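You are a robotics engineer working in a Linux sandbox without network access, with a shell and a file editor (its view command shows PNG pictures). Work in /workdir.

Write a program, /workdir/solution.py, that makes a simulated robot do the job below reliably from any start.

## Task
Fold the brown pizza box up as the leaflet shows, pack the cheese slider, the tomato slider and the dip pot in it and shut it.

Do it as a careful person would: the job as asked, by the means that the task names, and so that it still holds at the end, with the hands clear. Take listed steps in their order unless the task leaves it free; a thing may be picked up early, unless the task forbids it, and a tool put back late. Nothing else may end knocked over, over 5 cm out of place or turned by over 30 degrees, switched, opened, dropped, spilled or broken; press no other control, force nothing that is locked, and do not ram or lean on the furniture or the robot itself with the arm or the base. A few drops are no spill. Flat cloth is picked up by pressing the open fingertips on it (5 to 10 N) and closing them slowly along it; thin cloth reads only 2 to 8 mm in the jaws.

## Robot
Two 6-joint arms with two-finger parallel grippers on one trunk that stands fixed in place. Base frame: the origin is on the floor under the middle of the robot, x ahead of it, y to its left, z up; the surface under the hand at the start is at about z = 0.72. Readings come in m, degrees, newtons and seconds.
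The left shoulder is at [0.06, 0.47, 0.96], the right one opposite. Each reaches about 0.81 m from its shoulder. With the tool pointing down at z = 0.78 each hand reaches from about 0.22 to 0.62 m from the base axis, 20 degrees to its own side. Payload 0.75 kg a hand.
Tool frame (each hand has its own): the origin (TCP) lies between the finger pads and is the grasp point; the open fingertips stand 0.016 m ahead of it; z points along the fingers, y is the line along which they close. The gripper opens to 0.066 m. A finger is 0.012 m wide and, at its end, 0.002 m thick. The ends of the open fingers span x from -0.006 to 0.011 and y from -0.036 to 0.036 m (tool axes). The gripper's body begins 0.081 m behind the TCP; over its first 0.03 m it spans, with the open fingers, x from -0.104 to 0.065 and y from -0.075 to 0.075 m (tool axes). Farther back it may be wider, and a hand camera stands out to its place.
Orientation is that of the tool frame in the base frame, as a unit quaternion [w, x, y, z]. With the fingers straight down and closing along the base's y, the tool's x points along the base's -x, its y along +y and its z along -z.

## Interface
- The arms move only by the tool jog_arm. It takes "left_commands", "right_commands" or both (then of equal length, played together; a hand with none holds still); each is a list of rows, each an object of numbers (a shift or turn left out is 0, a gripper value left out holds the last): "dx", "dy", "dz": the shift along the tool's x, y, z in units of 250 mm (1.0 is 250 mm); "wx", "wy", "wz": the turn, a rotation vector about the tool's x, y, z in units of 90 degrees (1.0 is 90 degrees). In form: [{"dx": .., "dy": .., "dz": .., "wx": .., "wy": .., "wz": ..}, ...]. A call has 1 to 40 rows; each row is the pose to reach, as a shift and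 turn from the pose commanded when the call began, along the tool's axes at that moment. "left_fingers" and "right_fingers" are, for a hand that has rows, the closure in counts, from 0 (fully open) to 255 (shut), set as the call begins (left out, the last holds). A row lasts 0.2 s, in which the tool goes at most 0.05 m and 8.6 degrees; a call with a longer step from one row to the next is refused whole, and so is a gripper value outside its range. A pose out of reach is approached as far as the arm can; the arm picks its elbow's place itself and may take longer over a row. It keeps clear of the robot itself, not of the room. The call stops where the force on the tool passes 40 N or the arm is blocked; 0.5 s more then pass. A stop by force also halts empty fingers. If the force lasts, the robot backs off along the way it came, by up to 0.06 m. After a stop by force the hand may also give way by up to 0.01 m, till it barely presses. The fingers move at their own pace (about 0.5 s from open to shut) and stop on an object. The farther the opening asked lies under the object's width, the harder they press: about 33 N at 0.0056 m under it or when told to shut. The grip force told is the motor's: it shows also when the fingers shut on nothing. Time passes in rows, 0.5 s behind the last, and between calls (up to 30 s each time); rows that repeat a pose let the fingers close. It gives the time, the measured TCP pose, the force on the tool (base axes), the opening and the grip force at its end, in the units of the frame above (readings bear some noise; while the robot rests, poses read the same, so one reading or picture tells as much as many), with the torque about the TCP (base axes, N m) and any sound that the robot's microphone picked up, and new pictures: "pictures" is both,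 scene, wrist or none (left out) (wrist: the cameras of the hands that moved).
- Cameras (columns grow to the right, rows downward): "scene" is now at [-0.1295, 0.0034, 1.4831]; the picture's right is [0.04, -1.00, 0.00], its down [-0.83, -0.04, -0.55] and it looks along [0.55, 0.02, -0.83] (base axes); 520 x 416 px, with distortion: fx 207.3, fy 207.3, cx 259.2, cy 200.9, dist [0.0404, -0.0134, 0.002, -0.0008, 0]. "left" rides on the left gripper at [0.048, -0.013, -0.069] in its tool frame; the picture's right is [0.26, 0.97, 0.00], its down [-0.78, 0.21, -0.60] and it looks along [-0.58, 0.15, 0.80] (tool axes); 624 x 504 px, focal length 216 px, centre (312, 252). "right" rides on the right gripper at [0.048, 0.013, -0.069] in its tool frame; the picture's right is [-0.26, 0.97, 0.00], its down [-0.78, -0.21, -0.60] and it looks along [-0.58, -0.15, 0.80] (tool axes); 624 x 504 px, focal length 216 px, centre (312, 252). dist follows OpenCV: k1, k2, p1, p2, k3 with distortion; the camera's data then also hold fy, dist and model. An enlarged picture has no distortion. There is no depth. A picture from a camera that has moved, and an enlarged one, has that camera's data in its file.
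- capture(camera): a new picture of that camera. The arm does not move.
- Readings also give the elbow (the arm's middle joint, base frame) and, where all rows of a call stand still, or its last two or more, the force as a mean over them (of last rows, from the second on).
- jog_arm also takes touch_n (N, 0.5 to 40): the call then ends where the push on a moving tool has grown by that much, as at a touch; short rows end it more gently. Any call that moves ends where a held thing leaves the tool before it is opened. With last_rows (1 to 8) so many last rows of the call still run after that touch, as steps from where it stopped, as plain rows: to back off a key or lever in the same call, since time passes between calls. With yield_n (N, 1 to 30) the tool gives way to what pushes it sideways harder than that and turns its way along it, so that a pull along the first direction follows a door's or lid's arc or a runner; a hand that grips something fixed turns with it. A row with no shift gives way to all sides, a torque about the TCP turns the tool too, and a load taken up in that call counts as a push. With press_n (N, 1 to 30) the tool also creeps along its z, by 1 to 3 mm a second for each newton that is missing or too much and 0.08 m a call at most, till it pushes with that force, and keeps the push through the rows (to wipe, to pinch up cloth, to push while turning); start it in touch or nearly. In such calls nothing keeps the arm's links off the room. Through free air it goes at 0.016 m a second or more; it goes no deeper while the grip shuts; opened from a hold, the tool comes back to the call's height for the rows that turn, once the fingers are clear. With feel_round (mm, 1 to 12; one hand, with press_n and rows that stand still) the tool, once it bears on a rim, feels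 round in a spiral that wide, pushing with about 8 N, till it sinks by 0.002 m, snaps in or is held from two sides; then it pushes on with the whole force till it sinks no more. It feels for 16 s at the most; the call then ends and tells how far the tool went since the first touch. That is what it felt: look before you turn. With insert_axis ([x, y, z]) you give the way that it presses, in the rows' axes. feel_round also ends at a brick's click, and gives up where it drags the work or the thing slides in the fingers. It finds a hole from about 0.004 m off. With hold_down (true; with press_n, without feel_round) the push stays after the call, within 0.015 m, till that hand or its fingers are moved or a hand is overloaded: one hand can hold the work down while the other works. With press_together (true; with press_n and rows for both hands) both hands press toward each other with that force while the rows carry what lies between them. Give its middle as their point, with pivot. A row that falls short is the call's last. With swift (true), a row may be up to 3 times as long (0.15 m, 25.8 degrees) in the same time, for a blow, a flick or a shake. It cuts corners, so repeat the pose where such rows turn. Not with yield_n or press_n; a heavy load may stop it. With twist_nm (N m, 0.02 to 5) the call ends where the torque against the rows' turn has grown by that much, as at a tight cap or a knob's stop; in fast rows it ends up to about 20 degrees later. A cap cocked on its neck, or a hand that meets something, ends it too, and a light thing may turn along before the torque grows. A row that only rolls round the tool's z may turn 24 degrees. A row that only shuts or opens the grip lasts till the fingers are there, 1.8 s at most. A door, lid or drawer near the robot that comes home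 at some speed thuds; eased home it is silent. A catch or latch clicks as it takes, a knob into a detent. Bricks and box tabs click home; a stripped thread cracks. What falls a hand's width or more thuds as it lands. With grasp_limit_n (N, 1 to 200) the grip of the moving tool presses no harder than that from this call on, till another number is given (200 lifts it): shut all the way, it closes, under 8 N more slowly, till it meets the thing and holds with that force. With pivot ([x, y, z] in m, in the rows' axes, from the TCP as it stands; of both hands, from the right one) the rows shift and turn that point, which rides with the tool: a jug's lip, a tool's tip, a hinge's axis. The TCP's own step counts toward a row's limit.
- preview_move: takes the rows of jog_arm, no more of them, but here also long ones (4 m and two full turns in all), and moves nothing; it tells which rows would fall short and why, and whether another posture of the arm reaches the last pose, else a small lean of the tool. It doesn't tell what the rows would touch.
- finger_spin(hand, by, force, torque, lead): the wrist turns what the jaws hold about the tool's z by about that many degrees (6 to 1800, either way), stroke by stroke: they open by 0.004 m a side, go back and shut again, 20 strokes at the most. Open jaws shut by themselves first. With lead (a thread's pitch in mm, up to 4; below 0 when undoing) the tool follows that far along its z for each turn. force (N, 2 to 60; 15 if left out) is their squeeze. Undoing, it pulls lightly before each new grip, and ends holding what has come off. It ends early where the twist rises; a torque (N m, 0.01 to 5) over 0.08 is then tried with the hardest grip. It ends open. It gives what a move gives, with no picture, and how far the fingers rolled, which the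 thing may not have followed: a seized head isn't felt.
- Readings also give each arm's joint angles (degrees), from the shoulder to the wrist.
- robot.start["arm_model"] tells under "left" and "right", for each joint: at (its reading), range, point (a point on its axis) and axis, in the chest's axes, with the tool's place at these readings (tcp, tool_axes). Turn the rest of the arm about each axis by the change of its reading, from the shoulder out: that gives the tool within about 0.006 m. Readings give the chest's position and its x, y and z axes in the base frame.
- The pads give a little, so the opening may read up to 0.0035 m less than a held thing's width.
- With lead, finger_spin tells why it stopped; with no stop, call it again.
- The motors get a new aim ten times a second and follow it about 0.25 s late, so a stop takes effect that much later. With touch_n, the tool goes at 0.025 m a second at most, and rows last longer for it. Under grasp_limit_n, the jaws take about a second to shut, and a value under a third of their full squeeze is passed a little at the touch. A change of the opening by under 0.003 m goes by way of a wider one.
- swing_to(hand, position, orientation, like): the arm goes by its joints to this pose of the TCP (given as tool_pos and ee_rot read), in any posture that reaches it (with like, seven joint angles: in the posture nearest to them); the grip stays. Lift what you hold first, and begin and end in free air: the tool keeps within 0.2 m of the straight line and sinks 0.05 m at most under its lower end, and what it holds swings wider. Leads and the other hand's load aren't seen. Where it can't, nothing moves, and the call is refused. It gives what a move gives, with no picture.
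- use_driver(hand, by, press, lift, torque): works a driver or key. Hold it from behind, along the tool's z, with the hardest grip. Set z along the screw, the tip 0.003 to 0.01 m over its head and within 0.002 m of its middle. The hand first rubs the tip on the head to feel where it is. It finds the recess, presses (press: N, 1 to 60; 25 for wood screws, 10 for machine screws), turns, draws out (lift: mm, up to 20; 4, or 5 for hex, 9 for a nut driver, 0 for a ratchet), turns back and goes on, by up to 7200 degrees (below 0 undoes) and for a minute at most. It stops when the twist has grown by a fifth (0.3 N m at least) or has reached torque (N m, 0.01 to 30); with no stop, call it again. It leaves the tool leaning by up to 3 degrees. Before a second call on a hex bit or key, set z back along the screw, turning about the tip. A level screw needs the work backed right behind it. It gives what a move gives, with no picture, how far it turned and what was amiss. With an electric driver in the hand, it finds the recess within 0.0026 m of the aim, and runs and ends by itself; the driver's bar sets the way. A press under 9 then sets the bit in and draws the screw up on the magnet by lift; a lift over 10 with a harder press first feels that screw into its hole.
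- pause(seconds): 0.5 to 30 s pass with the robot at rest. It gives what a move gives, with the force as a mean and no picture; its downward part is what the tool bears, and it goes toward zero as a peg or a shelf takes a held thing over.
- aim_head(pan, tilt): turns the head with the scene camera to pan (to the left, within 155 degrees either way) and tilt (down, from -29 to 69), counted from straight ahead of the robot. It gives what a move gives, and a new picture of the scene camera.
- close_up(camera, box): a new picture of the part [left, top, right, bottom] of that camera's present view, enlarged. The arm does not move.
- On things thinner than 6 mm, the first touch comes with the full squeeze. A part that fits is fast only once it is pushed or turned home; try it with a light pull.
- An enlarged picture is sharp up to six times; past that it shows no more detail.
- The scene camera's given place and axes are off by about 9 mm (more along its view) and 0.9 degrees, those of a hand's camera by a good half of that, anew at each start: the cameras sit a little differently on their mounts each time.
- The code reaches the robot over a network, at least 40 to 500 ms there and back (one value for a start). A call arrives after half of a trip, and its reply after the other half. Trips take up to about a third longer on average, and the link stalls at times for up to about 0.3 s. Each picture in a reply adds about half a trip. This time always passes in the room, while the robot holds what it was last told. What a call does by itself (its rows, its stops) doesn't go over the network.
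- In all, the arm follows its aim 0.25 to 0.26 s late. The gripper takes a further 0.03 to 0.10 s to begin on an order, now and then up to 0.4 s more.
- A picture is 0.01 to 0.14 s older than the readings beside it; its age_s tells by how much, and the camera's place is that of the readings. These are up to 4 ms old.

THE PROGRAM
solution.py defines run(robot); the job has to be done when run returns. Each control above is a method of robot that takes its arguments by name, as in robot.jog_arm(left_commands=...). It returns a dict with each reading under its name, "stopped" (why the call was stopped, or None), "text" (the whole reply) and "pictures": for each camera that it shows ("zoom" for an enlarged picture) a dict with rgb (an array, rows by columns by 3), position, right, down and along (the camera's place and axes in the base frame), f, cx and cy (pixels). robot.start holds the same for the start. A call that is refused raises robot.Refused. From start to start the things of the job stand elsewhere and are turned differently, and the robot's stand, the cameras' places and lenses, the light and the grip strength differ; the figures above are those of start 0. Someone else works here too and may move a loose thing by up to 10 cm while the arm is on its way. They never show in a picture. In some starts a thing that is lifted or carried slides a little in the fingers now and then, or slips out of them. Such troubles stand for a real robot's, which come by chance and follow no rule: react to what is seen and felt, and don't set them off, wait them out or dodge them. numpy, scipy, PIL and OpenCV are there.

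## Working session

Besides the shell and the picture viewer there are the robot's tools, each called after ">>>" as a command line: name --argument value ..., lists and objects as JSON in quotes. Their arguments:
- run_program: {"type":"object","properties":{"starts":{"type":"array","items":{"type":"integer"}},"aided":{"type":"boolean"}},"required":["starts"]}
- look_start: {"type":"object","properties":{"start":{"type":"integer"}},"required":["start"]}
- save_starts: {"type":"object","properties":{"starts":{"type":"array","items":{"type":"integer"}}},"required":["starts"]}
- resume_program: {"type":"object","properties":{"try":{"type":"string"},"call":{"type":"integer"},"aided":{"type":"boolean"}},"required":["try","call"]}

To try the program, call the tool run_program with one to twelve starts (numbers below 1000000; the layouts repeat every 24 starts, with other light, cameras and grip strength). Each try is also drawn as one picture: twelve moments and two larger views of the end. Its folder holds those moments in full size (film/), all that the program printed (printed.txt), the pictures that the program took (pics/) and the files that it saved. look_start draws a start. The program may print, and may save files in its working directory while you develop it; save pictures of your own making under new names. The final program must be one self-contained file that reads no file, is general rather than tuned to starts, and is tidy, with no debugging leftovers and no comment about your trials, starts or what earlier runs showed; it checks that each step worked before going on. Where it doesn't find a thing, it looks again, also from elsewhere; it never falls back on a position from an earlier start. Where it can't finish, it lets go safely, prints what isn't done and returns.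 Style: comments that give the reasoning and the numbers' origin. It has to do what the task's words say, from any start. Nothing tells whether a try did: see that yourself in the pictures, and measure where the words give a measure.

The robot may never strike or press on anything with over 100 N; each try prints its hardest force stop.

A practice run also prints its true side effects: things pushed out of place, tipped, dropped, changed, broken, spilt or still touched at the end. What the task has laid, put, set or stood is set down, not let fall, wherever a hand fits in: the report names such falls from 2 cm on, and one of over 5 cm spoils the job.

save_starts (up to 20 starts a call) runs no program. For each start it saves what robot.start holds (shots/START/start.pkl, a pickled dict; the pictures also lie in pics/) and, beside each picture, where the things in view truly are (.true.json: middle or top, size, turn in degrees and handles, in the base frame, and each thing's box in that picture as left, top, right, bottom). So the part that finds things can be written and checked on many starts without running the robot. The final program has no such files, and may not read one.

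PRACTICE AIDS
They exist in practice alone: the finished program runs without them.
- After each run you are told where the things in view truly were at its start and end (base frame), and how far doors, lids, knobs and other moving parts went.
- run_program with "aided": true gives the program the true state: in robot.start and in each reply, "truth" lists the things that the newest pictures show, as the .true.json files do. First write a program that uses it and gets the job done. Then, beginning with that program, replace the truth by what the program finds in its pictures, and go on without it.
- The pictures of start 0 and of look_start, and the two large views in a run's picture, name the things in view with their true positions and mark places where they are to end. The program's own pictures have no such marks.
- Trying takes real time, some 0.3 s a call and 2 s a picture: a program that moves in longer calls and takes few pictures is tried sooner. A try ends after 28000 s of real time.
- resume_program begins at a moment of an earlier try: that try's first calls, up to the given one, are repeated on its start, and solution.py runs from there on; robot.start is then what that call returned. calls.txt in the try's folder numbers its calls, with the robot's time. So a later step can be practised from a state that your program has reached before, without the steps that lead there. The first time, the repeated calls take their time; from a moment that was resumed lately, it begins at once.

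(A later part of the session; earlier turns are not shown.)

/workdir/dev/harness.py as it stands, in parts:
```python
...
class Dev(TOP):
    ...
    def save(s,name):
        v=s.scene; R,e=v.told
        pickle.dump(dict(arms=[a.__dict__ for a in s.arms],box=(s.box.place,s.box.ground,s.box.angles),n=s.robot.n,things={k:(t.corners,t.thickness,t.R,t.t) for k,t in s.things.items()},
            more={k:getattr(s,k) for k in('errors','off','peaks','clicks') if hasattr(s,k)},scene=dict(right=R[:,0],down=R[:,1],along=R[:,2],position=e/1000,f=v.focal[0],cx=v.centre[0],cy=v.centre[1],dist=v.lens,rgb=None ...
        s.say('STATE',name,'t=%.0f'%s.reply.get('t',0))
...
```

```bash
cd /workdir; cat src/b_box.py; sed -n 1,140p src/d_motion.py
```

```text
# ---------------------------------------------------------------- the box
# The flat blank, measured in pictures of it: u runs from the middle of the base to the front wall,
# v to the left of that. A '+' or '-' in a panel's name is the sign of its v.

CARD = 3.0
Panel = namedtuple('Panel', 'parent hinge outward reach corners')


def mirrored(half):
    return half + [(u, -v) for u, v in reversed(half)]


def make_panels():
    panels = {
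        'base': Panel(None, None, None, 0, rectangle(-91.7, 91.5, -96.5, 96.5)),
        'front wall': Panel('base', (91.5, 0), (1, 0), 55.0, rectangle(91.5, 146.5, -98, 98)),
        'wall top': Panel('front wall', (146.5, 0), (1, 0), 6.8, rectangle(146.5, 153.3, -94, 94)),
        'inner wall': Panel('wall top', (153.3, 0), (1, 0), 51.5, rectangle(153.3, 204.8, -94, 94)),
        'back wall': Panel('base', (-91.7, 0), (-1, 0), 55.2, rectangle(-146.9, -91.7, -98, 98)),
        'lid': Panel('back wall', (-146.9, 0), (-1, 0), 172.9, rectangle(-319.8, -146.9, -92, 92)),
        'flap': Panel('lid', (-319.8, 0), (-1, 0), 47.2, mirrored([(-319.8, 88), (-367, 78)])),
    }
    for s, tag in ((1, '+'), (-1, '-')):
        panels['side' + tag] = Panel('base', (0, s * 96.5), (0, s), 55.2,
                                     rectangle(-88.2, 88.2, s * 96.5, s * 151.7))
        for e, end in ((1, 'front'), (-1, 'back')):
            ear = [(88.2, 99), (147, 99), (147, 140), (129, 150.2), (88.2, 150.2)]
            panels[f'{end} ear{tag}'] = Panel('side' + tag, (e * 88.2, s * 124.6), (e, 0), 58.8,
                                              [(e * u, s * v) for u, v in ear])
        wing = [(-150, 92), (-158, 108), (-172, 121), (-204, 135.6), (-292, 135.6), (-312, 92)]
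        panels['wing' + tag] = Panel('lid', (-248, s * 92), (0, s), 43.6, [(u, s * v) for u, v in wing])
    return panels


PANELS = make_panels()
SIDES = {name: polygon_sides(np.array(p.corners, float)) for name, p in PANELS.items()}
TUCKED = {'front wall': 90, 'wall top': 75, 'inner wall': 104}      # the finished front wall


class Crease(namedtuple('Crease', 'middle out up along')):
    """A crease in the room: its panel starts out along 'out' and folds toward 'up'."""

    def radial(self, angle):
        return self.out * cos(angle) + self.up * sin(angle)

    def normal(self, angle):
        return self.radial(angle + 90)

    def point(self, angle, radius, along=0.0):
        """A point on the panel's outer face."""
        return self.middle + self.radial(angle) * radius - self.normal(angle) * CARD / 2 + self.along * along


class Box:
    """Where the box is: x, y and heading of the blank, the panel that lies on the table, all hinge angles.

    The base has no hinge; its angle tips all of the box nose down about the back wall's foot.
    """

    def __init__(self, place, ground='base', angles=None):
        self.place = np.array(place, float)
        self.ground = ground
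        self.angles = dict.fromkeys(PANELS, 0.0) | (angles or {})
        flat = {'base': (np.eye(3), np.zeros(3))}
        for name, panel in PANELS.items():
            if panel.parent:
                hinge = np.r_[panel.hinge, CARD / 2]
                fold = turn(np.array([panel.outward[1], -panel.outward[0], 0]) * np.radians(self.angles[name]))
                R, t = flat[panel.parent]
                flat[name] = R @ fold, t + R @ (hinge - fold @ hinge)
        heading, foot = rot(2, np.radians(self.place[2])), np.r_[PANELS['back wall'].hinge, CARD / 2]
        tipped = heading @ rot(1, np.radians(self.angles['base']))
        R0 = tipped @ flat[ground][0].T
        t0 = np.r_[self.place[:2], TABLE] + (heading - tipped) @ foot - R0 @ flat[ground][1]
        self.slabs = {name: Slab(PANELS[name].corners, CARD, R0 @ R, t0 + R0 @ t, SIDES[name])
                      for name, (R, t) in flat.items()}

    @property
    def tucked(self):
        return bool(self.angles['inner wall'] == TUCKED['inner wall'])

    def folded(self, angles):
        return Box(self.place, self.ground, self.angles | angles)

    def moved(self, place):
        return Box(place, self.ground, self.angles)

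    def at(self, u, v, height=CARD, panel=None):
        return self.slabs[panel or self.ground].world([u, v, height])

    def axes(self, panel=None):
        """The u, v and inward directions of a panel."""
        return self.slabs[panel or self.ground].R.T

    def crease(self, name):
        panel = PANELS[name]
        parent = self.slabs[panel.parent]
        out, up = parent.R[:, :2] @ panel.outward, parent.R[:, 2]
        return Crease(parent.world(np.r_[panel.hinge, CARD / 2]), out, up, np.cross(up, out))

    def solids(self, *but):
        return [slab for name, slab in self.slabs.items() if name not in but]


# ---------------------------------------------------------------- moving

Plan = namedtuple('Plan', 'score arm R index tips q balls')


def tilted(toward, lean, side, roll=0.0):
    """Tool axes with the wrist leaning 'toward' and to the left of that; at roll 0 the jaws close that way."""
    across = np.cross(UP, toward)
    z = -unit(UP + np.multiply.outer(np.tan(np.radians(lean)), toward)
              + np.multiply.outer(np.tan(np.radians(side)), across))
    return frame(z, np.cross(z, across)) @ rot(2, np.radians(roll))


def resting_height(R):
    """How far above a level surface the middle of the tilted 10 x 4 mm tip is when it touches."""
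    return 4.9 * abs(R[..., 2, 0]) + 2 * abs(R[..., 2, 1])


class Mover:
    """Plays paths on the robot and finds paths that keep clear of the room and the other arm."""

    def __init__(self, robot):
        self.robot = robot
        self.left, self.right = self.arms = Arm('left'), Arm('right')
        self.rng = np.random.default_rng(0)
        self.box = None
        self.things = {}        # everything on the table but the box, as slabs
        self.clicks = 0
        self.shy = 0.0          # how much farther from the robot the box has to be for the present step
        self.take(robot.start)
        for arm in self.arms:
            arm.q, arm.sent = arm.measured(), self.tool_reading(arm)

    def other(self, arm):
        return self.right if arm is self.left else self.left

    def tool_reading(self, arm):
        w, x, y, z = self.reply[arm.name + '_ee_rot']
        return np.array(self.reply[arm.name + '_tool_pos']) * 1000, Rotation.from_quat([x, y, z, w]).as_matrix()

    def opening(self, arm):
        return self.reply[arm.name + '_finger_gap'] * 1000

    def felt(self, arm):
        return norm(self.reply[arm.name + '_wrist_force'])

    def take(self, reply):
        """Note a reply. Joint readings are rounded to 0.1 degrees, so the finer tool reading sharpens them."""
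        self.reply = reply
        self.clicks += sum(line.count('click') for line in re.findall(r'^heard:.*', reply['text'], re.M))
        for arm in self.arms:
            q = np.radians(np.delete(reply[arm.name + '_joint angles'], 2)) * arm.signs
            p, R = self.tool_reading(arm)
            axes, points, tip, R_joints = chain(arm.shoulder, q)
            tcp = tip - R_joints @ TIP
            rates = np.r_[np.cross(axes, tcp - points).T / 0.1, axes.T / 0.0012, np.eye(6) / 0.0005]
            misses = np.r_[(p - tcp) / 0.1, turn_vector(R @ R_joints.T) / 0.0012, np.zeros(6)]
            arm.read = q + np.linalg.lstsq(rates, misses, rcond=None)[0]
        return reply

    def play(self, paths, gaps=None, **options):
        """Run lists of (posture, force), one row each, on one or both arms."""
        count = max(len(path) for path in paths.values())
        poses = {}
        for arm, path in paths.items():
            poses[arm] = []
            for q, force in path + path[-1:] * (count - len(path)):
                axes, points, tip, _ = chain(arm.shoulder, q)
                # Friction acts against the way each joint goes; a growing push sinks in by 0.25 mm a newton.
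                sink = 0.25 * force * max(1 - norm(arm.force) / max(norm(force), 1e-6), 0)
                shift = q - arm.q + np.linalg.solve(np.c_[np.cross(axes, tip - points), axes].T, np.r_[sink, 0, 0, 0])
                arm.sliding = np.clip(arm.sliding + shift / np.radians(0.08), -1, 1)
                arm.q, arm.force = q, force
                poses[arm].append(arm.command_for(q, force))
        for arm, gap in (gaps or {}).items():
            arm.gap = gap
            options[arm.name + '_fingers'] = finger_counts(gap)
        slides = 0
        while poses[arm]:
            poses = {arm: seq[1:] for arm, seq in self.legal_rows(poses).items()}
            for arm, seq in poses.items():
                p0, R0 = arm.sent
                options[arm.name + '_commands'] = [
                    dict(zip(('dx', 'dy', 'dz', 'wx', 'wy', 'wz'),
                             np.r_[(p - p0) @ R0 / 250, turn_vector(R0.T @ R) / (np.pi / 2)].tolist()))
                    for p, R in seq[:40]]
            try:
                stopped = self.take(self.robot.jog_arm(**options))['stopped']
            except self.robot.Refused as refusal:
                for arm in paths:
                    arm.force = NO_FORCE
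                    arm.q = arm.measured()
                raise Miss(str(refusal)) from refusal
            for arm, seq in poses.items():
                arm.sent = self.tool_reading(arm) if stopped else seq[:40][-1]
            # Open jaws that slide off a panel are taken for a lost hold; that is no reason to stop.
            slid = re.search(r'row (\d+) \((\w+) hand\): the held thing left', stopped or '')
            if stopped and not (slid and not getattr(self, slid[2]).holding):
                for arm in paths:
                    arm.q, arm.force = arm.measured(), NO_FORCE
                raise Miss(stopped)
            slides += bool(slid)
            poses = {arm: seq[int(slid[1]) - (slides < 4) if slid else 40:] for arm, seq in poses.items()}
            for arm in paths:
                if f'{arm.name} hand out of reach' in self.reply['text'] and not poses[arm] and (
                        norm(arm.pose(arm.measured())[0] - arm.pose()[0]) > 9 + norm(arm.force)):
                    self.settle(arm)
                    self.shy += 8 * ("would meet the robot's body" in self.reply['text'])
                    raise Miss(f'the {arm.name} hand fell short')

    @staticmethod
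    def legal_rows(poses):
        """The last commanded pose and these, with more between where a row would pass 50 mm or 8.6 degrees."""
        rows = {arm: [arm.sent] for arm in poses}
        for goals in zip(*poses.values()):
            steps = [(seq[-1], p - seq[-1][0], turn_vector(seq[-1][1].T @ R))
                     for seq, (p, R) in zip(rows.values(), goals)]
            parts = int(max(max(norm(d) / 48, np.degrees(norm(w)) / 8.4) for _, d, w in steps)) + 1
            for seq, ((p, R), d, w) in zip(rows.values(), steps):
                seq += [(p + d * i / parts, R @ turn(w * i / parts)) for i in range(1, parts + 1)]
        return rows

    def straight(self, arm, ways):
        """Rows that take the tip through the ways in straight lines."""
        (tip, R), force, rows = arm.pose(), arm.force, []
        for way in ways:
            w = turn_vector(R.T @ way.R)
            count = max(1, int(np.ceil(max(norm(way.tip - tip) / way.step, np.degrees(norm(w)) / 6,
                                           norm(way.force - force) / 6) - 1e-6)))
            for f in np.arange(1, count + 1) / count:
                q = arm.solve(tip + (way.tip - tip) * f, R @ turn(w * f))
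                if joint_room(q) < -9 or abs(q - (rows[-1][0] if rows else arm.q)).max() > 1:
                    raise Miss(f'the {arm.name} arm cannot follow its path')
                rows.append((q, force + (way.force - force) * f))
            tip, R, force = way.tip, way.R, way.force
        return rows

    def move(self, arm, *ways, gap=None, rest=0, **options):
        """Move one hand. If the other presses on the box, it leans against up to half of the sideways push."""
        rows = self.straight(arm, ways or [Way(*arm.pose(), arm.force)])
```

```bash
cd /workdir; ls dev; cat dev/t7.py; cat dev/mk.py; ls runs/061_start252/pics | tail -60
```

```text
build.py
cal1.py
cal2.py
cal3.py
core1.py
core2.py
crash.py
dry.py
e1.py
e2.py
e3.py
e4.py
e5.py
e6.py
e7.py
e8.py
feas.py
fing.py
fit0.py
fr.py
geo1.py
geo2.py
geo3.py
harness.py
kin.py
lay.py
layouts.pkl
lib0.py
load.py
mk.py
mont.py
rec.py
shot.py
stiff.py
t1.py
t2.py
t3.py
t4.py
t5.py
t6.py
t7.py
v1.py
vis0.py
CAP=4000
def test(d):
    d.begin(); d.fold_sides(); d.fold_ears(); d.fold_front(); d.fold_back()
    target=('wing-','wing+','flap')[int(abs(d.robot.start['left_wrist_force'][0]*10)+abs(d.robot.start['right_wrist_force'][1]*10)+abs(d.box.place[0]*7))%3]
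    d.say('MODE',target); orig=d.raise_panel; done=[]
    def raise_panel(name,rest):
        orig(name,rest)
        if name==target and not done:
            done.append(1); d.withdraw(); keep=d.box
            for p in range(5,30):
                s=Box(keep.place,'base',keep.angles|{'base':-p}).slabs['base']
                pts=s.world(np.array([(u,v,0) for u in np.linspace(-90,93,20) for v in np.linspace(-97,97,20)]))
                if min(t.distance(pts).min() for t in d.things.values())>0: break
            d.say('TIPPING',p+3)
            boxes=[keep.folded({'base':f*(keep.angles['back wall']-p-3)}) for f in (0,.5,1)]
            arm,ways=d.take_hold(boxes,['front wall'],24,200)
            d.move(arm,*ways[:-1],rest=1); d.release(arm,32); d.move(arm,ways[-1])
    d.raise_panel=raise_panel
    d.fold_lid(); d.stand(); d.pack(); d.shut(); d.stand_clear(); d.say('DONE')
import sys,glob,pickle,base64,re
# mk.py test.py [state.pkl ...]
s=''.join(open(f).read() for f in sorted(glob.glob('/workdir/src/[a-y]_*.py')))
top=re.findall(r'^class (\w+)\((?:Watcher|Folder|Packer|Closer|Mover|Tracker|Finder)\)',s,re.M)[-1]
s+=f'TOP={top}\n'+open('/workdir/dev/harness.py').read()+open(sys.argv[1]).read()
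if len(sys.argv)>2:
    stub=pickle.load(open('/workdir/shots/1/start.pkl','rb')); stub.pop('arm_model'); stub['text']=''
    for p in stub['pictures'].values(): p['rgb']=None
    S=[dict(pickle.load(open(f,'rb')),stub=stub) for f in sys.argv[2:]]
    s+="\nimport base64\nSTATE=pickle.loads(base64.b64decode('%s'))\n"%base64.b64encode(pickle.dumps(S)).decode(); print('resume call',[st['n'] for st in S])
else: s+='\nSTATE=None\n'
open('/workdir/solution.py','w').write(s)
551_zoom.json
551_zoom.png
554_zoom.json
554_zoom.png
555_left.json
555_left.png
561_zoom.json
561_zoom.png
568_zoom.json
568_zoom.png
569_left.json
569_left.png
570_right.json
570_right.png
571_zoom.json
571_zoom.png
574_zoom.json
574_zoom.png
575_left.json
575_left.png
580_zoom.json
580_zoom.png
587_zoom.json
587_zoom.png
588_left.json
588_left.png
589_right.json
589_right.png
590_zoom.json
590_zoom.png
593_zoom.json
593_zoom.png
594_left.json
594_left.png
600_zoom.json
600_zoom.png
607_zoom.json
607_zoom.png
608_left.json
608_left.png
609_right.json
609_right.png
610_zoom.json
610_zoom.png
613_zoom.json
613_zoom.png
635_zoom.json
635_zoom.png
636_left.json
636_left.png
637_right.json
637_right.png
640_zoom.json
640_zoom.png
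660_zoom.json
660_zoom.png
661_left.json
661_left.png
662_right.json
662_right.png
```

```bash
cd /workdir; python3 - <<'E'
from PIL import Image
fs=['610_zoom','613_zoom','635_zoom','636_left','637_right','640_zoom','660_zoom','661_left','662_right']
W=Image.new('RGB',(624*3,504*3))
for i,f in enumerate(fs):
    im=Image.open(f'runs/061_start252/pics/{f}.png').convert('RGB').resize((624,504)); W.paste(im,(i%3*624,i//3*504))
W.save('/tmp/m.png')
E
tail -60 runs/061_start252/printed.txt | cut -c1-260
```

```text
(no output)
```

View /tmp/m.png

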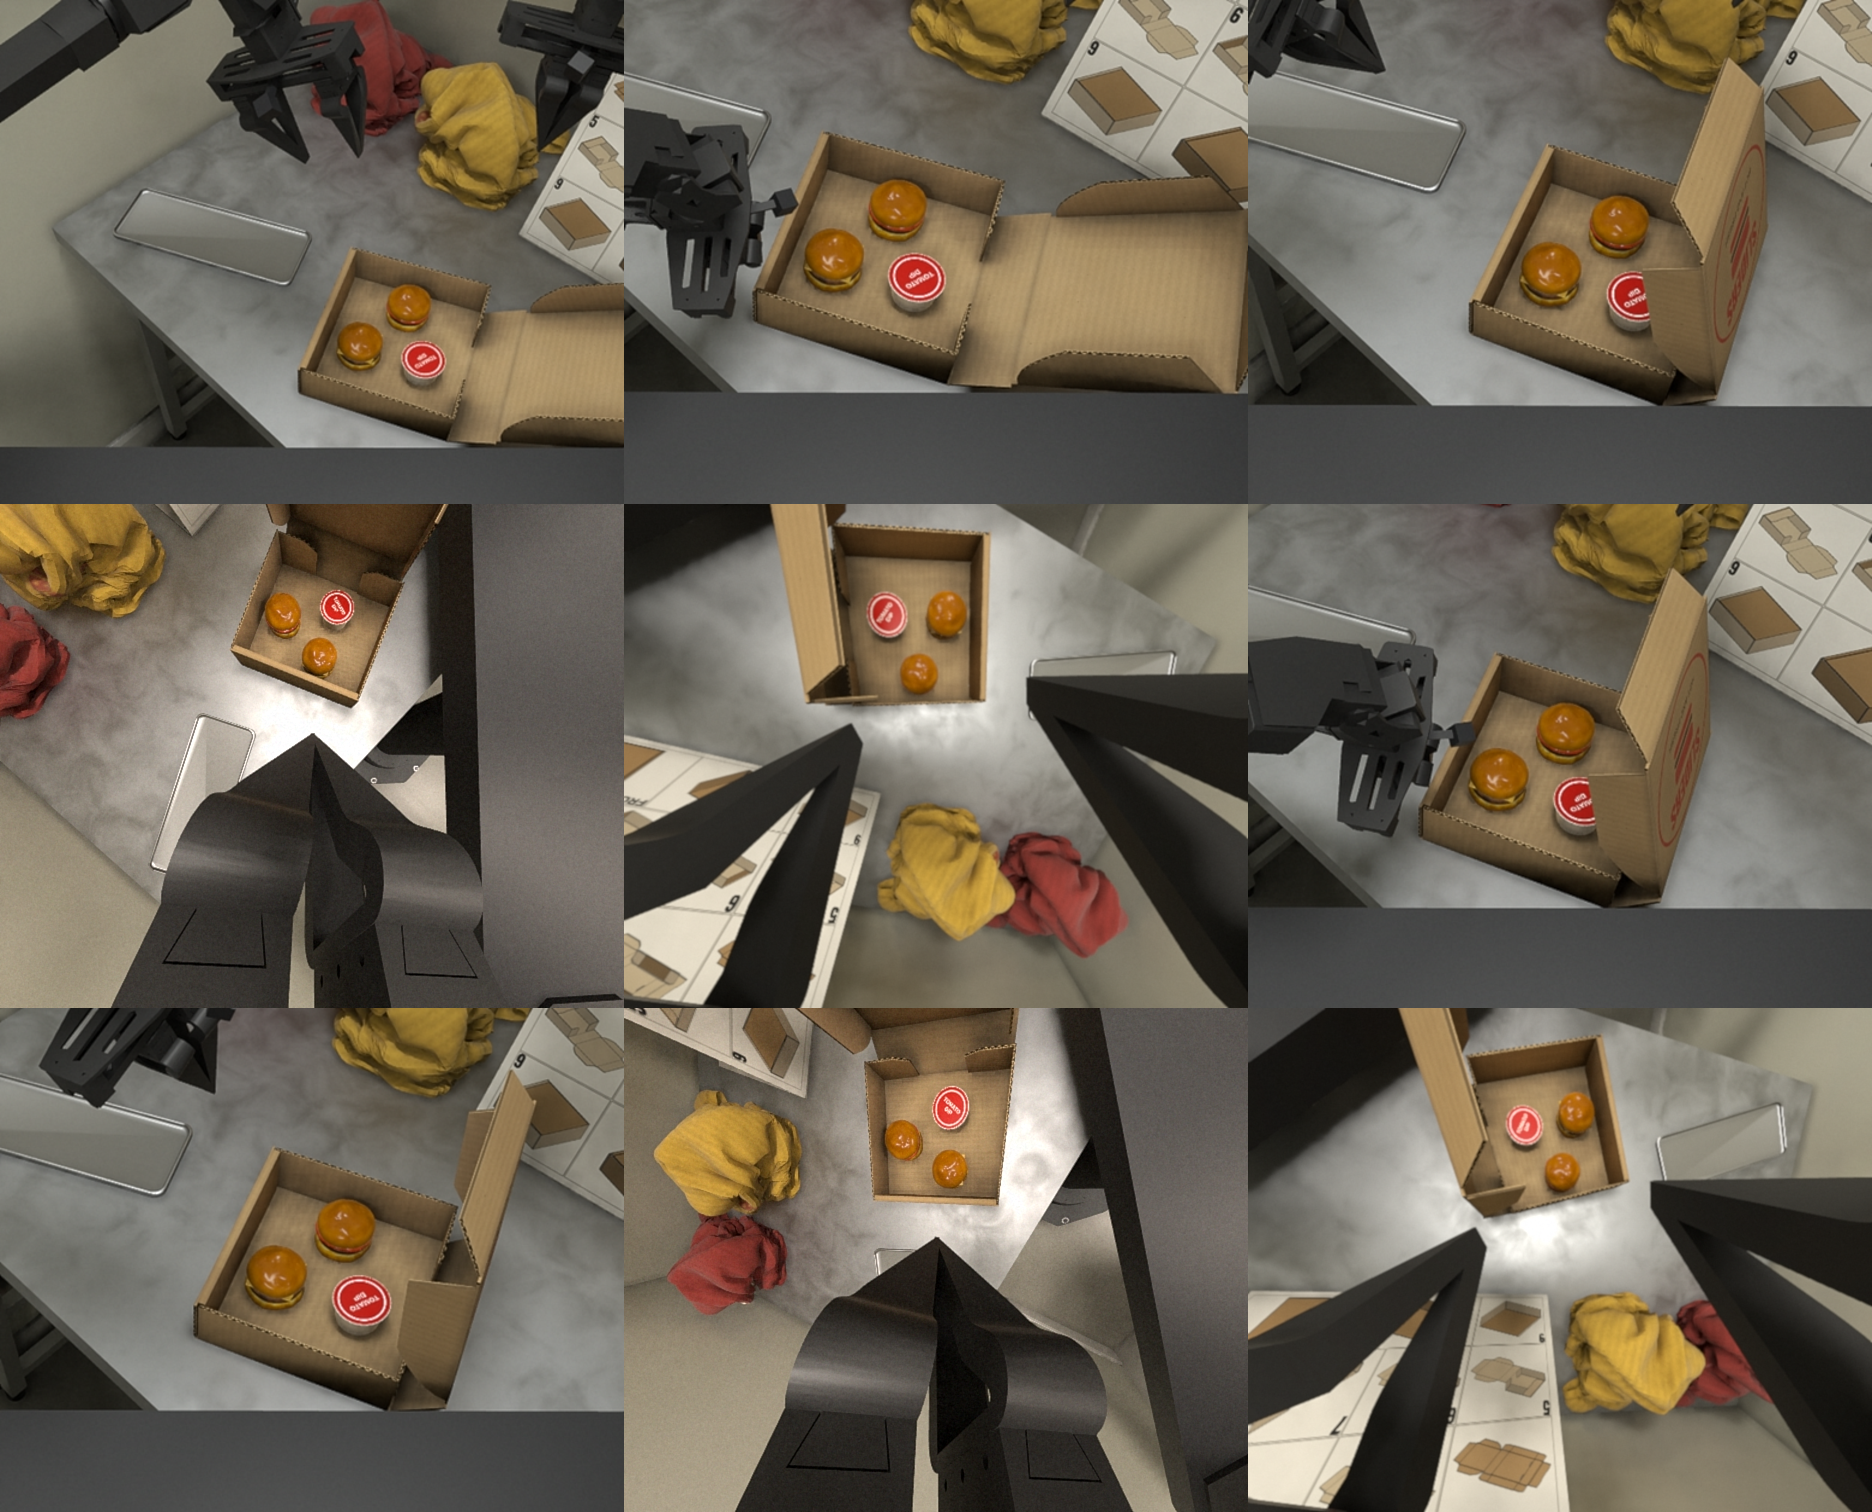

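```bash
cd /workdir; ls runs/061_start252; cat dev/harness.py | head -80; tail -60 runs/061_start252/log.txt 2>/dev/null| cut -c1-260
```

```text
calls.txt
film
film.png
log.txt
pics
printed.txt
rec.pkl
shots.pkl
solution.py
state_151.pkl
state_188.pkl
state_220.pkl
state_239.pkl
state_258.pkl
state_324.pkl
state_340.pkl
state_363.pkl
state_420.pkl
state_460.pkl
state_478.pkl
state_492.pkl
state_511.pkl
state_530.pkl
state_549.pkl
state_601.pkl
state_97.pkl
state_cal.pkl
import pickle, time
np.set_printoptions(precision=1, suppress=True, linewidth=200)
TRUE={'left side':'side-','right side':'side+','left front ear':'front ear-','right front ear':'front ear+','left back ear':'back ear-','right back ear':'back ear+','left lid wing':'wing-','right lid wing':'wing+','lid flap':'flap'}
SHORT=lambda k:''.join(w[0] for w in k.split()).upper()+k[-1]*(k[-1] in'+-')
I=lambda v:'['+' '.join('%.0f'%x for x in v)+']'
CAP=2600; _print=print
class Counting:
    def __init__(s,robot,n=0): s._r=robot; s.start=robot.start; s.Refused=robot.Refused; s.n=n; s.known={}; s.fresh={}
    def __getattr__(s,k):
        f=getattr(s._r,k)
        def g(**a):
            r=f(**a); s.n+=1; s.learn(r); return r
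        return g
    def learn(s,r):
        s.last=r.get('truth')
        for t in r.get('truth') or []:
            k=t['name'].replace('brown pizza box','').strip() or 'base'; k=TRUE.get(k,k); s.known[k]=s.fresh[k]=t
def true_box(fresh,box):
    ang={k:t['now'] for k,t in fresh.items() if 'now' in t and k in PANELS}; b=box.folded(ang); P=[];Q=[]
    for k,t in fresh.items():
        if k=='base': P.append(b.at(0,0,1.5,'base')); Q.append(t['centre'])
        elif k in PANELS and k in('side+','side-','front wall','back wall','lid','flap'): P.append(b.crease(k).middle); Q.append(t['pivot'])
    if len(P)<3: return b,None
    P=np.array(P);Q=np.array(Q)*1000+[0,0,.5]; p=P[:,:2]-P[:,:2].mean(0); q=Q[:,:2]-Q[:,:2].mean(0)
    a=np.arctan2(np.sum(p[:,0]*q[:,1]-p[:,1]*q[:,0]),np.sum(p*q)); R=rot(2,a)[:2,:2]
    return b.moved(np.r_[Q[:,:2].mean(0)+R@(b.place[:2]-P[:,:2].mean(0)),b.place[2]+np.degrees(a)]),abs(Q[:,2]-P[:,2]).max()
def known_things(T):
    o={}
    for k in('cheese slider','tomato slider','dip pot'):
        if k in T: c=np.array(T[k]['centre'])*1000; o[k]=item_slab(k,np.r_[c[:2],c[2]-T[k]['size'][2]*500])
    if 'order tray' in T: t=T['order tray']; o['tray']=Slab(rectangle(-50,50,-135,135),9,rot(2,np.radians(t['yaw'])),np.r_[np.array(t['centre'][:2])*1000,TABLE])
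    if 'pizza box leaflet' in T: c=np.array(T['pizza box leaflet']['centre'])*1000; yaw=T['pizza box leaflet']['yaw']
    else: c=np.array([420,-500,853.]); yaw=-135
    R=rot(2,np.radians(yaw))@rot(0,np.radians(54)); o['leaflet']=Slab(rectangle(-210,210,-200,164),60,R,c-R[:,2]*60)
    return o
class Dev(TOP):
    def __init__(s,robot,state=None):
        s.log=open('log.txt','w'); s.rec=[]; s.shots=[]; s.off=np.zeros(3); s.fine=s.both=s.rescue=False; s.told={}
        c=Counting(robot); c.learn(robot.start)
        if state: c.start=state['stub']
        super().__init__(c)
        if state:
            for arm,d in zip(s.arms,state['arms']): arm.__dict__.update(d)
            s.box=Box(*state['box']); s.robot.n=state['n']; s.things={k:item_slab(k,np.r_[v[3][:2],max(v[3][2],723)]) if k in ITEMS else Slab(*v) for k,v in state['things'].items()}
            s.__dict__.update({{'shift':'off'}.get(k,k):v for k,v in state['more'].items()}); s.scene=View(state['scene'],None,None); s.scene.R,s.scene.eye=s.camera(s.scene,s.errors)
    def say(s,*a): _print(s.robot.n,*a,file=s.log,flush=True)
    def save(s,name):
        v=s.scene; R,e=v.told
        pickle.dump(dict(arms=[a.__dict__ for a in s.arms],box=(s.box.place,s.box.ground,s.box.angles),n=s.robot.n,things={k:(t.corners,t.thickness,t.R,t.t) for k,t in s.things.items()},
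            more={k:getattr(s,k) for k in('errors','off','peaks','clicks') if hasattr(s,k)},scene=dict(right=R[:,0],down=R[:,1],along=R[:,2],position=e/1000,f=v.focal[0],cx=v.centre[0],cy=v.centre[1],dist=v.lens,rgb=None)),open(f'state_{name}.pkl','wb'))
        s.say('STATE',name,'t=%.0f'%s.reply.get('t',0))
    def take(s,r):
        for l in r['text'].split('\n'):
            if getattr(s,'reply',None) is not None and l and not l.startswith(('t:','left_','right_','chest','head pan','left joints allow','right joints allow','stops so far','picture','scene','left:','right:','truth','zoom')): s.say('|',l[:220])
        if r.get('t',0)>CAP: raise RuntimeError('cap')
        return super().take(r)
    def play(s,paths,gaps=None,**k):
        try: super().play(paths,gaps,**k)
        finally:
            for a in paths: s.rec.append((s.robot.n,a.name,a.q,a.measured(),a.sliding,a.force,np.array(s.reply[a.name+'_wrist_force']),a.sent,a.offsets))
            pickle.dump(s.rec,open('rec.pkl','wb'))
    def view(s,picture,arm=None):
        v=super().view(picture,arm)
        s.shots.append(dict(n=s.robot.n,arm=arm and arm.name,pic={k:x for k,x in picture.items() if k!='rgb'},read=[a.read for a in s.arms],gaps=[a.gap for a in s.arms],errors=s.errors,box=s.box and (s.box.place,s.box.ground,s.box.angles),truth=s.robot.last))
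        pickle.dump(s.shots,open('shots.pkl','wb')); return v
    def team(s,options):
        w,h=super().team(options)
        d=lambda p:f"{p.arm.name[0]} {p.score:.0f} at {I(s.local(p.tips[0])[:2])} z {I(100*(s.box.axes()@p.R.reshape(-1,3,3)[-1][:,2])[:2])}"
        s.say(f'team apart {arm_to_arm(w.balls[:,None],h.balls).min():.0f}:',d(w),'|',d(h)); return w,h
    def grab(s,plan,force): s.say('hold',round(plan.score),plan.arm.name); return super().grab(plan,force)
    def locate(s,*a): r=super().locate(*a); s.shares.append(r[1]); return r
    def fit(s,*a,**k):
        r=super().fit(*a,**k)
        if 'doubt' in k: s.say('calibration',r[2])
        return r
    def spot(s,arm,name): f=super().spot(arm,name); s.say('   spot',name,s.item_error(name,f)); return f
    def plan_packing(s,name):
        p,q=super().plan_packing(name); s.say('carry',name,p.arm.name,round(p.score),round(q.score),'lean %.0f'%np.degrees(np.arccos(-p.R[2,2])),'slot',I(s.local(q.tips[0]-q.R@TIP))); return p,q
    def insist(s,what,*a,**k): s.say('STEP',what); super().insist(what,*a,**k); s.saves=getattr(s,'saves',0)+1; s.save('%d'%s.robot.n)
    def attempt(s,what,*a):
493    survey ['[-8 -1]', '[-7 1]', '[-11 -11]'] [] tray ('[-8 -4]', 2)
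493 carry cheese slider left 24 18 lean 7 slot [38 25 30]
497    spot cheese slider [-7 2]
499    l tip [295 -88 14] err [-0 3 -1] ff [0 0 0] F [1 6 2] gap 66.1 grip 0.1
500    l tip [295 -89 14] err [-0 2 -1] ff [0 0 0] F [3 9 2] gap 53.2 grip 4.1
503    l tip [40 28 30] err [1 2 -1] ff [0 0 0] F [1 2 1] gap 53.2 grip 4.3
504    l tip [40 22 13] err [1 -3 0] ff [0 0 0] F [6 8 1] gap 53.2 grip 3.5
511    L [0.74] [366 -101 70] b  | err [ 0.3 -0.6 -0. ] F+6 FE+-3
511 STATE 511 t=1224
512    survey ['[-2 0]', '[-6 2]', '[-11 -11]'] ['[42 22]'] tray ('[-8 -4]', 2)
512 carry tomato slider left 23 13 lean 35 slot [-2 -50 30]
516    spot tomato slider [-6 1]
518    l tip [205 -98 15] err [-1 -0 -1] ff [0 0 0] F [3 6 2] gap 66.1 grip 0.0
519    l tip [204 -100 16] err [-2 -2 0] ff [0 0 0] F [-1 -1 1] gap 51.8 grip 2.5
522    l tip [-6 -53 31] err [-1 3 -2] ff [0 0 0] F [7 7 1] gap 51.8 grip 2.9
523    l tip [-3 -59 14] err [1 -3 -0] ff [0 0 0] F [7 7 2] gap 51.8 grip 2.8
530    L [0.76] [366 -101 70] b  | err [ 0.2 -0.4 -0. ] S++3 FE+-3 FE-+3
530 STATE 530 t=1257
531    survey ['[-2 0]', '[-2 1]', '[-11 -11]'] ['[42 22]', '[0 -54]'] tray ('[-8 -4]', 2)
531 carry dip pot left 28 10 lean 21 slot [-42 25 30]
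535    spot dip pot [-9 3]
537    l tip [381 -94 16] err [0 -0 1] ff [0 0 0] F [1 6 2] gap 65.8 grip 0.1
538    l tip [382 -96 16] err [1 -2 1] ff [0 0 0] F [1 4 2] gap 49.3 grip 4.0
541    l tip [-41 25 25] err [3 1 -6] ff [0 0 0] F [5 4 2] gap 49.3 grip 3.3
542    l tip [-43 17 16] err [1 -6 3] ff [0 0 0] F [8 8 2] gap 49.3 grip 3.6
549    L [0.74] [367 -101 70] b  | err [ 0.3 -0.6  0. ] FE+-3 FE-+3
549 STATE 549 t=1291
550    survey ['[-2 0]', '[-2 1]', '[-1 -9]'] ['[42 22]', '[0 -54]', '[-46 17]'] tray ('[-8 -4]', 2)
550 STEP shut the lid
550 team apart 29: r 21 at [-253 -30] z [-17 6] | l 17 at [90 86] z [-18 -31]
554    l tip [94 87 56] err [4 1 -4] ff [0 0 -16] F [-3 -2 9] gap 0.0 grip 25.8
559    r tip [64 -30 146] err [-2 -0 -7] ff [1 -0 -1] F [-9 4 -1] gap 66.1 grip 0.0
560    r tip [60 -30 131] err [-1 -0 1] ff [1 0 -1] F [7 -3 4] gap 66.1 grip 0.1
561    r tip [50 -31 108] err [-3 -1 -4] ff [-0 0 -1] F [2 0 3] gap 66.1 grip 0.0
562    r tip [41 -34 98] err [-7 -4 -6] ff [-2 -0 -1] F [-7 3 0] gap 61.9 grip 0.5
563    r tip [35 -36 93] err [-9 -6 -6] ff [-4 -0 -1] F [-8 3 1] gap 57.0 grip 0.1
564    r tip [30 -37 90] err [-12 -7 -6] ff [-5 -0 -1] F [-8 3 2] gap 52.5 grip 0.6
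565    r tip [37 -37 80] err [-10 -7 -8] ff [-6 -0 -1] F [-2 1 2] gap 52.2 grip 0.3
566    r tip [38 -41 69] err [-12 -11 -8] ff [-6 -0 -1] F [9 -3 -0] gap 54.2 grip 0.3
567    r tip [44 -39 72] err [-6 -9 -6] ff [0 0 -1] F [9 -5 -1] gap 66.1 grip 0.2
569    r tip [53 -34 59] err [-7 -4 1] ff [0 0 -10] F [-5 2 18] gap 66.1 grip 0.2
571    r tip [56 -35 103] err [-4 -5 -7] ff [0 0 0] F [1 -0 -3] gap 66.1 grip 0.0
576    L BAD [0.67] [360 -125 67] b F=28 IW=93 L=54 WT=87 | err [ 0.8  1.3 -0.2] L+10 F+76 FE+-3 FE-+3
576 team apart 30: r 29 at [-21 -30] z [-17 15] | l 19 at [90 80] z [-10 -37]
580    l tip [95 81 55] err [5 1 -5] ff [0 0 -16] F [-1 -1 11] gap 0.0 grip 25.8
584    r tip [67 -32 151] err [1 -2 -2] ff [1 -0 -1] F [-7 3 -0] gap 66.1 grip 0.0
585    r tip [63 -33 129] err [2 -3 -1] ff [1 -0 -1] F [1 -0 3] gap 66.1 grip 0.0
586    r tip [53 -34 110] err [0 -4 -1] ff [-0 -0 -1] F [1 -1 2] gap 66.1 grip 0.1
587    r tip [43 -36 101] err [-5 -6 -3] ff [-2 -0 -1] F [-8 3 0] gap 61.9 grip 0.0
588    r tip [36 -38 96] err [-8 -8 -3] ff [-4 -0 -1] F [-9 3 -1] gap 57.0 grip 0.1
589    r tip [33 -39 94] err [-9 -9 -3] ff [-5 -0 -1] F [-8 3 1] gap 52.2 grip 0.0
590    r tip [41 -39 84] err [-6 -9 -3] ff [-6 -0 -1] F [1 -0 2] gap 52.8 grip 0.0
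591    r tip [42 -43 72] err [-8 -13 -6] ff [-6 -0 -1] F [5 -2 -1] gap 53.9 grip 0.0
592    r tip [45 -38 73] err [-5 -8 -5] ff [0 0 -1] F [-0 1 -2] gap 66.1 grip 0.0
594    r tip [58 -32 56] err [-2 -2 -2] ff [0 0 -10] F [-3 2 8] gap 65.5 grip 0.1
596    r tip [59 -34 110] err [-1 -4 0] ff [0 0 0] F [0 0 -2] gap 66.1 grip 0.0
601    L BAD [0.84] [346 -156 67] b dz 65 L=50 | err [16.  33.5  0. ] L+31 F+80 FE+-3 FE-+3
601 STATE 601 t=1421
603 DONE
603 END t=1429 cpu 152
```

```bash
cd /workdir; for s in 243 245 253 255 240 241 236 238; do echo == $s; awk '/STEP shut the lid/{f=1} f' runs/061_start$s/log.txt | cut -c1-150 | grep -v -e STATE -e DONE -e END; done | head -150; ls runs/061_start252/film
```

```text
== 243
525 STEP shut the lid
525 team apart 56: r 25 at [-250 -30] z [-17 1] | l 14 at [90 80] z [-15 -67]
530    l tip [89 81 59] err [-1 1 -1] ff [0 0 -16] F [-0 1 12] gap 0.0 grip 24.5
535    r tip [65 -28 144] err [-1 2 -9] ff [1 -0 -1] F [-8 3 0] gap 66.0 grip 0.1
536    r tip [62 -27 123] err [1 3 -7] ff [1 -0 -1] F [7 -3 0] gap 66.0 grip 0.1
537    r tip [52 -29 104] err [-1 1 -8] ff [-0 -0 -1] F [4 0 3] gap 66.0 grip 0.2
538    r tip [45 -30 95] err [-3 -0 -8] ff [-2 0 -1] F [-6 2 2] gap 62.4 grip 0.8
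539    r tip [41 -30 92] err [-3 -0 -7] ff [-4 -0 -1] F [-5 3 1] gap 57.6 grip 1.3
540    r tip [36 -30 88] err [-6 0 -8] ff [-5 -0 -1] F [-5 5 1] gap 53.1 grip 1.2
541    r tip [41 -30 77] err [-5 -0 -11] ff [-6 0 -1] F [-1 1 2] gap 53.4 grip 2.8
542    r tip [43 -30 68] err [-7 -0 -10] ff [-6 -0 -1] F [10 -1 0] gap 54.6 grip 3.4
543    r tip [43 -33 68] err [-6 -3 -10] ff [0 0 -1] F [3 -2 -0] gap 65.7 grip 0.7
545    r tip [57 -31 53] err [-3 -1 -5] ff [0 0 -10] F [-6 3 16] gap 66.0 grip 0.4
547    r tip [58 -30 101] err [-2 -0 -9] ff [0 0 0] F [-1 -0 -3] gap 65.7 grip 0.0
552    L BAD [0.88] [359 -99 67] b BW=88 F=86 IW=97 L=94 | err [-0.3 -0.4  0.3] F+10 S-+3
== 245
676 STEP shut the lid
676 team apart 47: r 27 at [-249 0] z [-17 2] | l 16 at [90 86] z [-12 -69]
680    l tip [95 84 56] err [5 -2 -5] ff [0 0 -16] F [2 1 10] gap 0.0 grip 25.5
685    r tip [65 -2 148] err [-1 -2 -4] ff [1 -0 -1] F [-7 2 1] gap 66.0 grip 0.1
686    r tip [62 -2 126] err [0 -2 -4] ff [1 -0 -1] F [0 -1 3] gap 66.0 grip 0.0
687    r tip [51 -4 107] err [-2 -4 -4] ff [-0 0 -1] F [1 -0 2] gap 66.0 grip 0.0
688    r tip [44 -5 99] err [-4 -5 -4] ff [-2 0 -1] F [-5 2 1] gap 62.1 grip 0.6
689    r tip [40 -5 94] err [-4 -5 -4] ff [-4 0 -1] F [-3 2 2] gap 57.6 grip 1.6
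690    r tip [35 -6 91] err [-8 -6 -5] ff [-5 -0 -1] F [-5 2 2] gap 53.4 grip 2.4
691    r tip [40 -5 81] err [-7 -5 -6] ff [-6 -0 -1] F [-3 -0 3] gap 53.4 grip 2.2
692    r tip [42 -5 70] err [-7 -5 -8] ff [-6 0 -1] F [8 -1 -0] gap 55.1 grip 2.2
693    r tip [45 -7 72] err [-5 -7 -6] ff [0 0 -1] F [6 -3 -2] gap 66.0 grip 0.1
695    r tip [53 -6 51] err [-7 -6 -7] ff [0 0 -10] F [-4 1 9] gap 66.0 grip 0.1
697    r tip [57 -6 104] err [-3 -6 -6] ff [0 0 0] F [-0 -0 -2] gap 66.0 grip 0.0
702    L BAD [0.87] [358 -113 68] b F=87 L=93 | err [ 1.6 -0.   0.3] F-19 S+-3 FE+-5 S-+5 FE-+3
== 253
572 STEP shut the lid
572 team apart 40: r 27 at [-244 -0] z [-17 -1] | l 15 at [90 80] z [-15 -69]
577    l tip [91 81 58] err [1 1 -3] ff [0 0 -16] F [0 2 12] gap 0.0 grip 20.4
582    r tip [63 -7 147] err [-3 -7 -5] ff [1 -0 -1] F [-8 1 1] gap 65.9 grip 0.0
583    r tip [58 -5 126] err [-3 -5 -5] ff [1 -0 -1] F [2 1 2] gap 65.9 grip 0.1
584    r tip [49 -6 107] err [-4 -6 -5] ff [-0 -0 -1] F [-1 1 2] gap 65.9 grip 0.0
585    r tip [42 -6 99] err [-6 -6 -4] ff [-2 -0 -1] F [-5 2 1] gap 62.3 grip 1.1
586    r tip [37 -6 95] err [-7 -6 -4] ff [-4 0 -1] F [-4 3 1] gap 57.6 grip 1.8
587    r tip [34 -7 92] err [-8 -7 -4] ff [-5 -0 -1] F [-4 2 2] gap 53.3 grip 1.4
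588    r tip [39 -7 81] err [-8 -7 -6] ff [-6 0 -1] F [3 -0 4] gap 54.0 grip 4.2
589    r tip [42 -7 73] err [-8 -7 -5] ff [-6 -0 -1] F [10 -1 2] gap 56.2 grip 8.4
590    r tip [44 -7 73] err [-6 -7 -5] ff [0 0 -1] F [2 -1 -1] gap 65.9 grip 0.0
592    r tip [56 -7 60] err [-4 -7 2] ff [0 0 -10] F [-7 2 16] gap 65.5 grip 0.0
594    r tip [55 -9 105] err [-5 -9 -5] ff [0 0 0] F [2 0 -3] gap 65.9 grip 0.1
599    L BAD [0.88] [363 -98 68] b F=87 L=92 | err [-0.5 -1.2  0.2] F-19
== 255
685 STEP shut the lid
685 team apart 33: r 26 at [-248 -30] z [-17 -1] | l 14 at [90 86] z [1 -52]
689    l tip [89 88 59] err [-1 2 -1] ff [0 0 -16] F [-3 -2 14] gap 0.0 grip 25.4
694    r tip [65 -32 146] err [-0 -2 -6] ff [1 0 -1] F [-8 3 1] gap 66.0 grip 0.1
695    r tip [61 -33 122] err [-1 -3 -9] ff [1 0 -1] F [4 -0 2] gap 66.0 grip 0.0
696    r tip [53 -33 106] err [-0 -3 -6] ff [-0 -0 -1] F [2 -0 4] gap 66.0 grip 0.0
697    r tip [45 -34 97] err [-3 -4 -6] ff [-2 -0 -1] F [-6 2 1] gap 62.2 grip 1.0
698    r tip [39 -34 93] err [-5 -4 -6] ff [-4 0 -1] F [-5 4 1] gap 57.6 grip 1.5
699    r tip [35 -34 91] err [-7 -4 -6] ff [-5 -0 -1] F [-6 2 2] gap 52.9 grip 1.2
700    r tip [40 -34 80] err [-6 -4 -7] ff [-6 -0 -1] F [-3 1 2] gap 53.4 grip 2.2
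701    r tip [43 -34 70] err [-7 -4 -8] ff [-6 -0 -1] F [8 -2 0] gap 54.7 grip 2.5
702    r tip [45 -37 71] err [-5 -7 -7] ff [0 0 -1] F [8 -4 -1] gap 65.8 grip 1.4
704    r tip [56 -34 54] err [-4 -4 -4] ff [0 0 -10] F [-4 2 14] gap 66.0 grip 0.7
706    r tip [57 -35 103] err [-3 -5 -7] ff [0 0 0] F [-0 -0 -2] gap 65.6 grip 0.1
711    L BAD [0.83] [355 -100 67] b F=87 IW=97 L=93 S-=90 | err [-0.1 -1.9  0.1] F-17 S++4 W++4 S-+3 FE--3
== 240
616 STEP shut the lid
616 team apart 30: r 25 at [-244 -30] z [-17 0] | l 15 at [90 86] z [-18 -31]
620    l tip [92 87 56] err [2 1 -4] ff [0 0 -16] F [-1 -4 11] gap 0.0 grip 25.1
625    r tip [63 -32 146] err [-2 -2 -7] ff [1 0 -1] F [-9 2 1] gap 66.1 grip 0.1
626    r tip [61 -32 133] err [-0 -2 3] ff [1 0 -1] F [5 -0 10] gap 66.1 grip 0.0
627    r tip [60 -33 129] err [7 -3 17] ff [-0 -0 -1] F [4 0 19] gap 65.7 grip 0.1
628    r tip [43 -33 97] err [-5 -3 -6] ff [-2 -0 -1] F [-6 2 1] gap 62.3 grip 0.9
629    r tip [39 -33 93] err [-5 -3 -5] ff [-4 -0 -1] F [-6 4 1] gap 57.8 grip 1.3
630    r tip [35 -33 90] err [-7 -3 -6] ff [-5 -0 -1] F [-5 2 1] gap 52.8 grip 1.3
631    r tip [39 -33 79] err [-7 -3 -8] ff [-6 -0 -1] F [-5 3 4] gap 53.6 grip 2.4
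632    r tip [42 -33 72] err [-7 -3 -6] ff [-6 -0 -1] F [9 1 2] gap 55.5 grip 6.8
633    r tip [45 -35 71] err [-5 -5 -7] ff [0 0 -1] F [4 -1 -2] gap 66.1 grip 1.0
635    r tip [57 -36 58] err [-3 -6 -0] ff [0 0 -10] F [-2 1 16] gap 65.0 grip 0.1
637    r tip [56 -36 103] err [-4 -6 -7] ff [0 0 0] F [-0 0 -2] gap 65.7 grip 0.1
642    L BAD [0.91] [364 -95 67] b F=88 L=92 | err [-2.3  0.4  0. ] F-16 W++3
== 241
641 STEP shut the lid
641 team apart 56: r 25 at [-244 -30] z [-17 -1] | l 15 at [90 86] z [-11 -59]
645    l tip [90 89 58] err [-0 3 -3] ff [0 0 -16] F [-0 -1 11] gap 0.0 grip 22.8
650    r tip [66 -29 150] err [0 1 -2] ff [1 -0 -1] F [-8 3 0] gap 66.0 grip 0.0
651    r tip [62 -29 127] err [1 1 -4] ff [1 0 -1] F [4 -0 3] gap 66.0 grip 0.1
652    r tip [54 -30 110] err [1 0 -2] ff [-0 -0 -1] F [2 -0 3] gap 66.0 grip 0.0
653    r tip [47 -30 101] err [-1 -0 -2] ff [-2 -0 -1] F [-5 2 1] gap 62.4 grip 1.1
654    r tip [40 -29 96] err [-5 1 -2] ff [-4 0 -1] F [-6 4 1] gap 57.8 grip 1.5
655    r tip [36 -29 94] err [-7 1 -2] ff [-5 -0 -1] F [-6 4 2] gap 52.1 grip 1.7
656    r tip [40 -29 81] err [-6 1 -6] ff [-6 -0 -1] F [4 0 2] gap 54.5 grip 2.9
657    r tip [43 -31 73] err [-7 -1 -5] ff [-6 -0 -1] F [10 -0 -1] gap 54.5 grip 3.0
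658    r tip [44 -34 74] err [-6 -4 -4] ff [0 0 -1] F [-3 1 -1] gap 66.0 grip 0.0
660    r tip [54 -34 52] err [-6 -4 -6] ff [0 0 -10] F [3 -1 9] gap 66.0 grip 0.1
662    r tip [55 -32 107] err [-5 -2 -3] ff [0 0 0] F [1 -0 -3] gap 66.0 grip 0.1
667    L BAD [0.86] [353 -104 66] b BW=88 F=86 L=94 | err [ 0.6 -1.  -0. ] F-17 S-+4 W-+3
== 236
586 STEP shut the lid
586 team apart 41: r 21 at [-249 -0] z [-17 4] | l 16 at [90 86] z [-12 -62]
590    l tip [89 88 59] err [-1 2 -2] ff [0 0 -16] F [2 0 12] gap 0.0 grip 18.3
595    r tip [64 -1 145] err [-2 -1 -8] ff [1 0 -1] F [-9 2 0] gap 65.7 grip 0.8
596    r tip [59 -0 123] err [-2 -0 -8] ff [1 0 -1] F [2 1 3] gap 65.5 grip 0.0
597    r tip [51 -2 106] err [-2 -2 -5] ff [-0 -0 -1] F [2 -0 2] gap 65.7 grip 0.8
598    r tip [43 -2 97] err [-5 -2 -7] ff [-2 -0 -1] F [-5 2 1] gap 62.1 grip 1.1
599    r tip [38 -2 94] err [-6 -2 -5] ff [-4 0 -1] F [-3 3 2] gap 58.0 grip 1.7
600    r tip [34 -2 91] err [-8 -2 -6] ff [-5 -0 -1] F [-4 2 1] gap 52.6 grip 1.5
601    r tip [38 -3 80] err [-8 -3 -7] ff [-6 -0 -1] F [-1 0 3] gap 54.7 grip 4.2
602    r tip [41 -3 70] err [-9 -3 -8] ff [-6 -0 -1] F [7 -1 0] gap 57.6 grip 7.0
603    r tip [45 -3 73] err [-5 -3 -5] ff [0 0 -1] F [-4 2 -0] gap 65.9 grip 0.2
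605    r tip [57 -5 57] err [-3 -5 -1] ff [0 0 -10] F [-5 2 14] gap 65.5 grip 0.1
607    r tip [55 -5 103] err [-5 -5 -7] ff [0 0 0] F [-0 0 -3] gap 65.9 grip 0.1
612    L BAD [0.85] [362 -105 66] b dz 6 F=86 L=94 | err [ 0. -1.  0.] F-13
== 238
654 STEP shut the lid
654 team apart 62: r 24 at [-249 -30] z [-17 -6] | l 17 at [90 86] z [-11 -67]
659    l tip [84 87 60] err [-6 1 -1] ff [0 0 -16] F [2 -0 13] gap 0.0 grip 15.7
664    r tip [65 -29 146] err [-1 1 -7] ff [1 -0 -1] F [-7 2 1] gap 66.0 grip 0.1
665    r tip [59 -29 122] err [-2 1 -9] ff [1 -0 -1] F [2 -1 2] gap 66.0 grip 0.2
666    r tip [50 -30 105] err [-2 0 -6] ff [-0 0 -1] F [2 -0 2] gap 66.0 grip 0.1
667    r tip [44 -30 98] err [-4 -0 -5] ff [-2 -0 -1] F [-5 2 1] gap 62.4 grip 1.3
668    r tip [39 -30 93] err [-5 -0 -5] ff [-4 -0 -1] F [-3 1 2] gap 58.0 grip 1.6
669    r tip [35 -31 90] err [-7 -1 -6] ff [-5 0 -1] F [-6 2 1] gap 52.5 grip 0.8
670    r tip [38 -30 79] err [-9 -0 -8] ff [-6 -0 -1] F [-6 1 3] gap 54.6 grip 3.6
671    r tip [43 -31 72] err [-7 -1 -6] ff [-6 -0 -1] F [7 -0 1] gap 56.7 grip 6.1
672    r tip [46 -32 71] err [-4 -2 -7] ff [0 0 -1] F [7 -3 -1] gap 66.0 grip 0.1
674    r tip [57 -31 57] err [-3 -1 -1] ff [0 0 -10] F [-3 2 15] gap 65.5 grip 0.1
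676    r tip [57 -32 104] err [-3 -2 -6] ff [0 0 0] F [2 -1 -2] gap 66.0 grip 0.0
681    L BAD [0.9] [358 -96 66] b BW=90 F=89 L=92 | err [ 2.  -2.6  0. ] F-13 S-+3
00_0s.png
01_51s.png
02_88s.png
03_151s.png
04_217s.png
05_343s.png
06_481s.png
07_696s.png
08_818s.png
09_1035s.png
10_1213s.png
11_1430s.png
```

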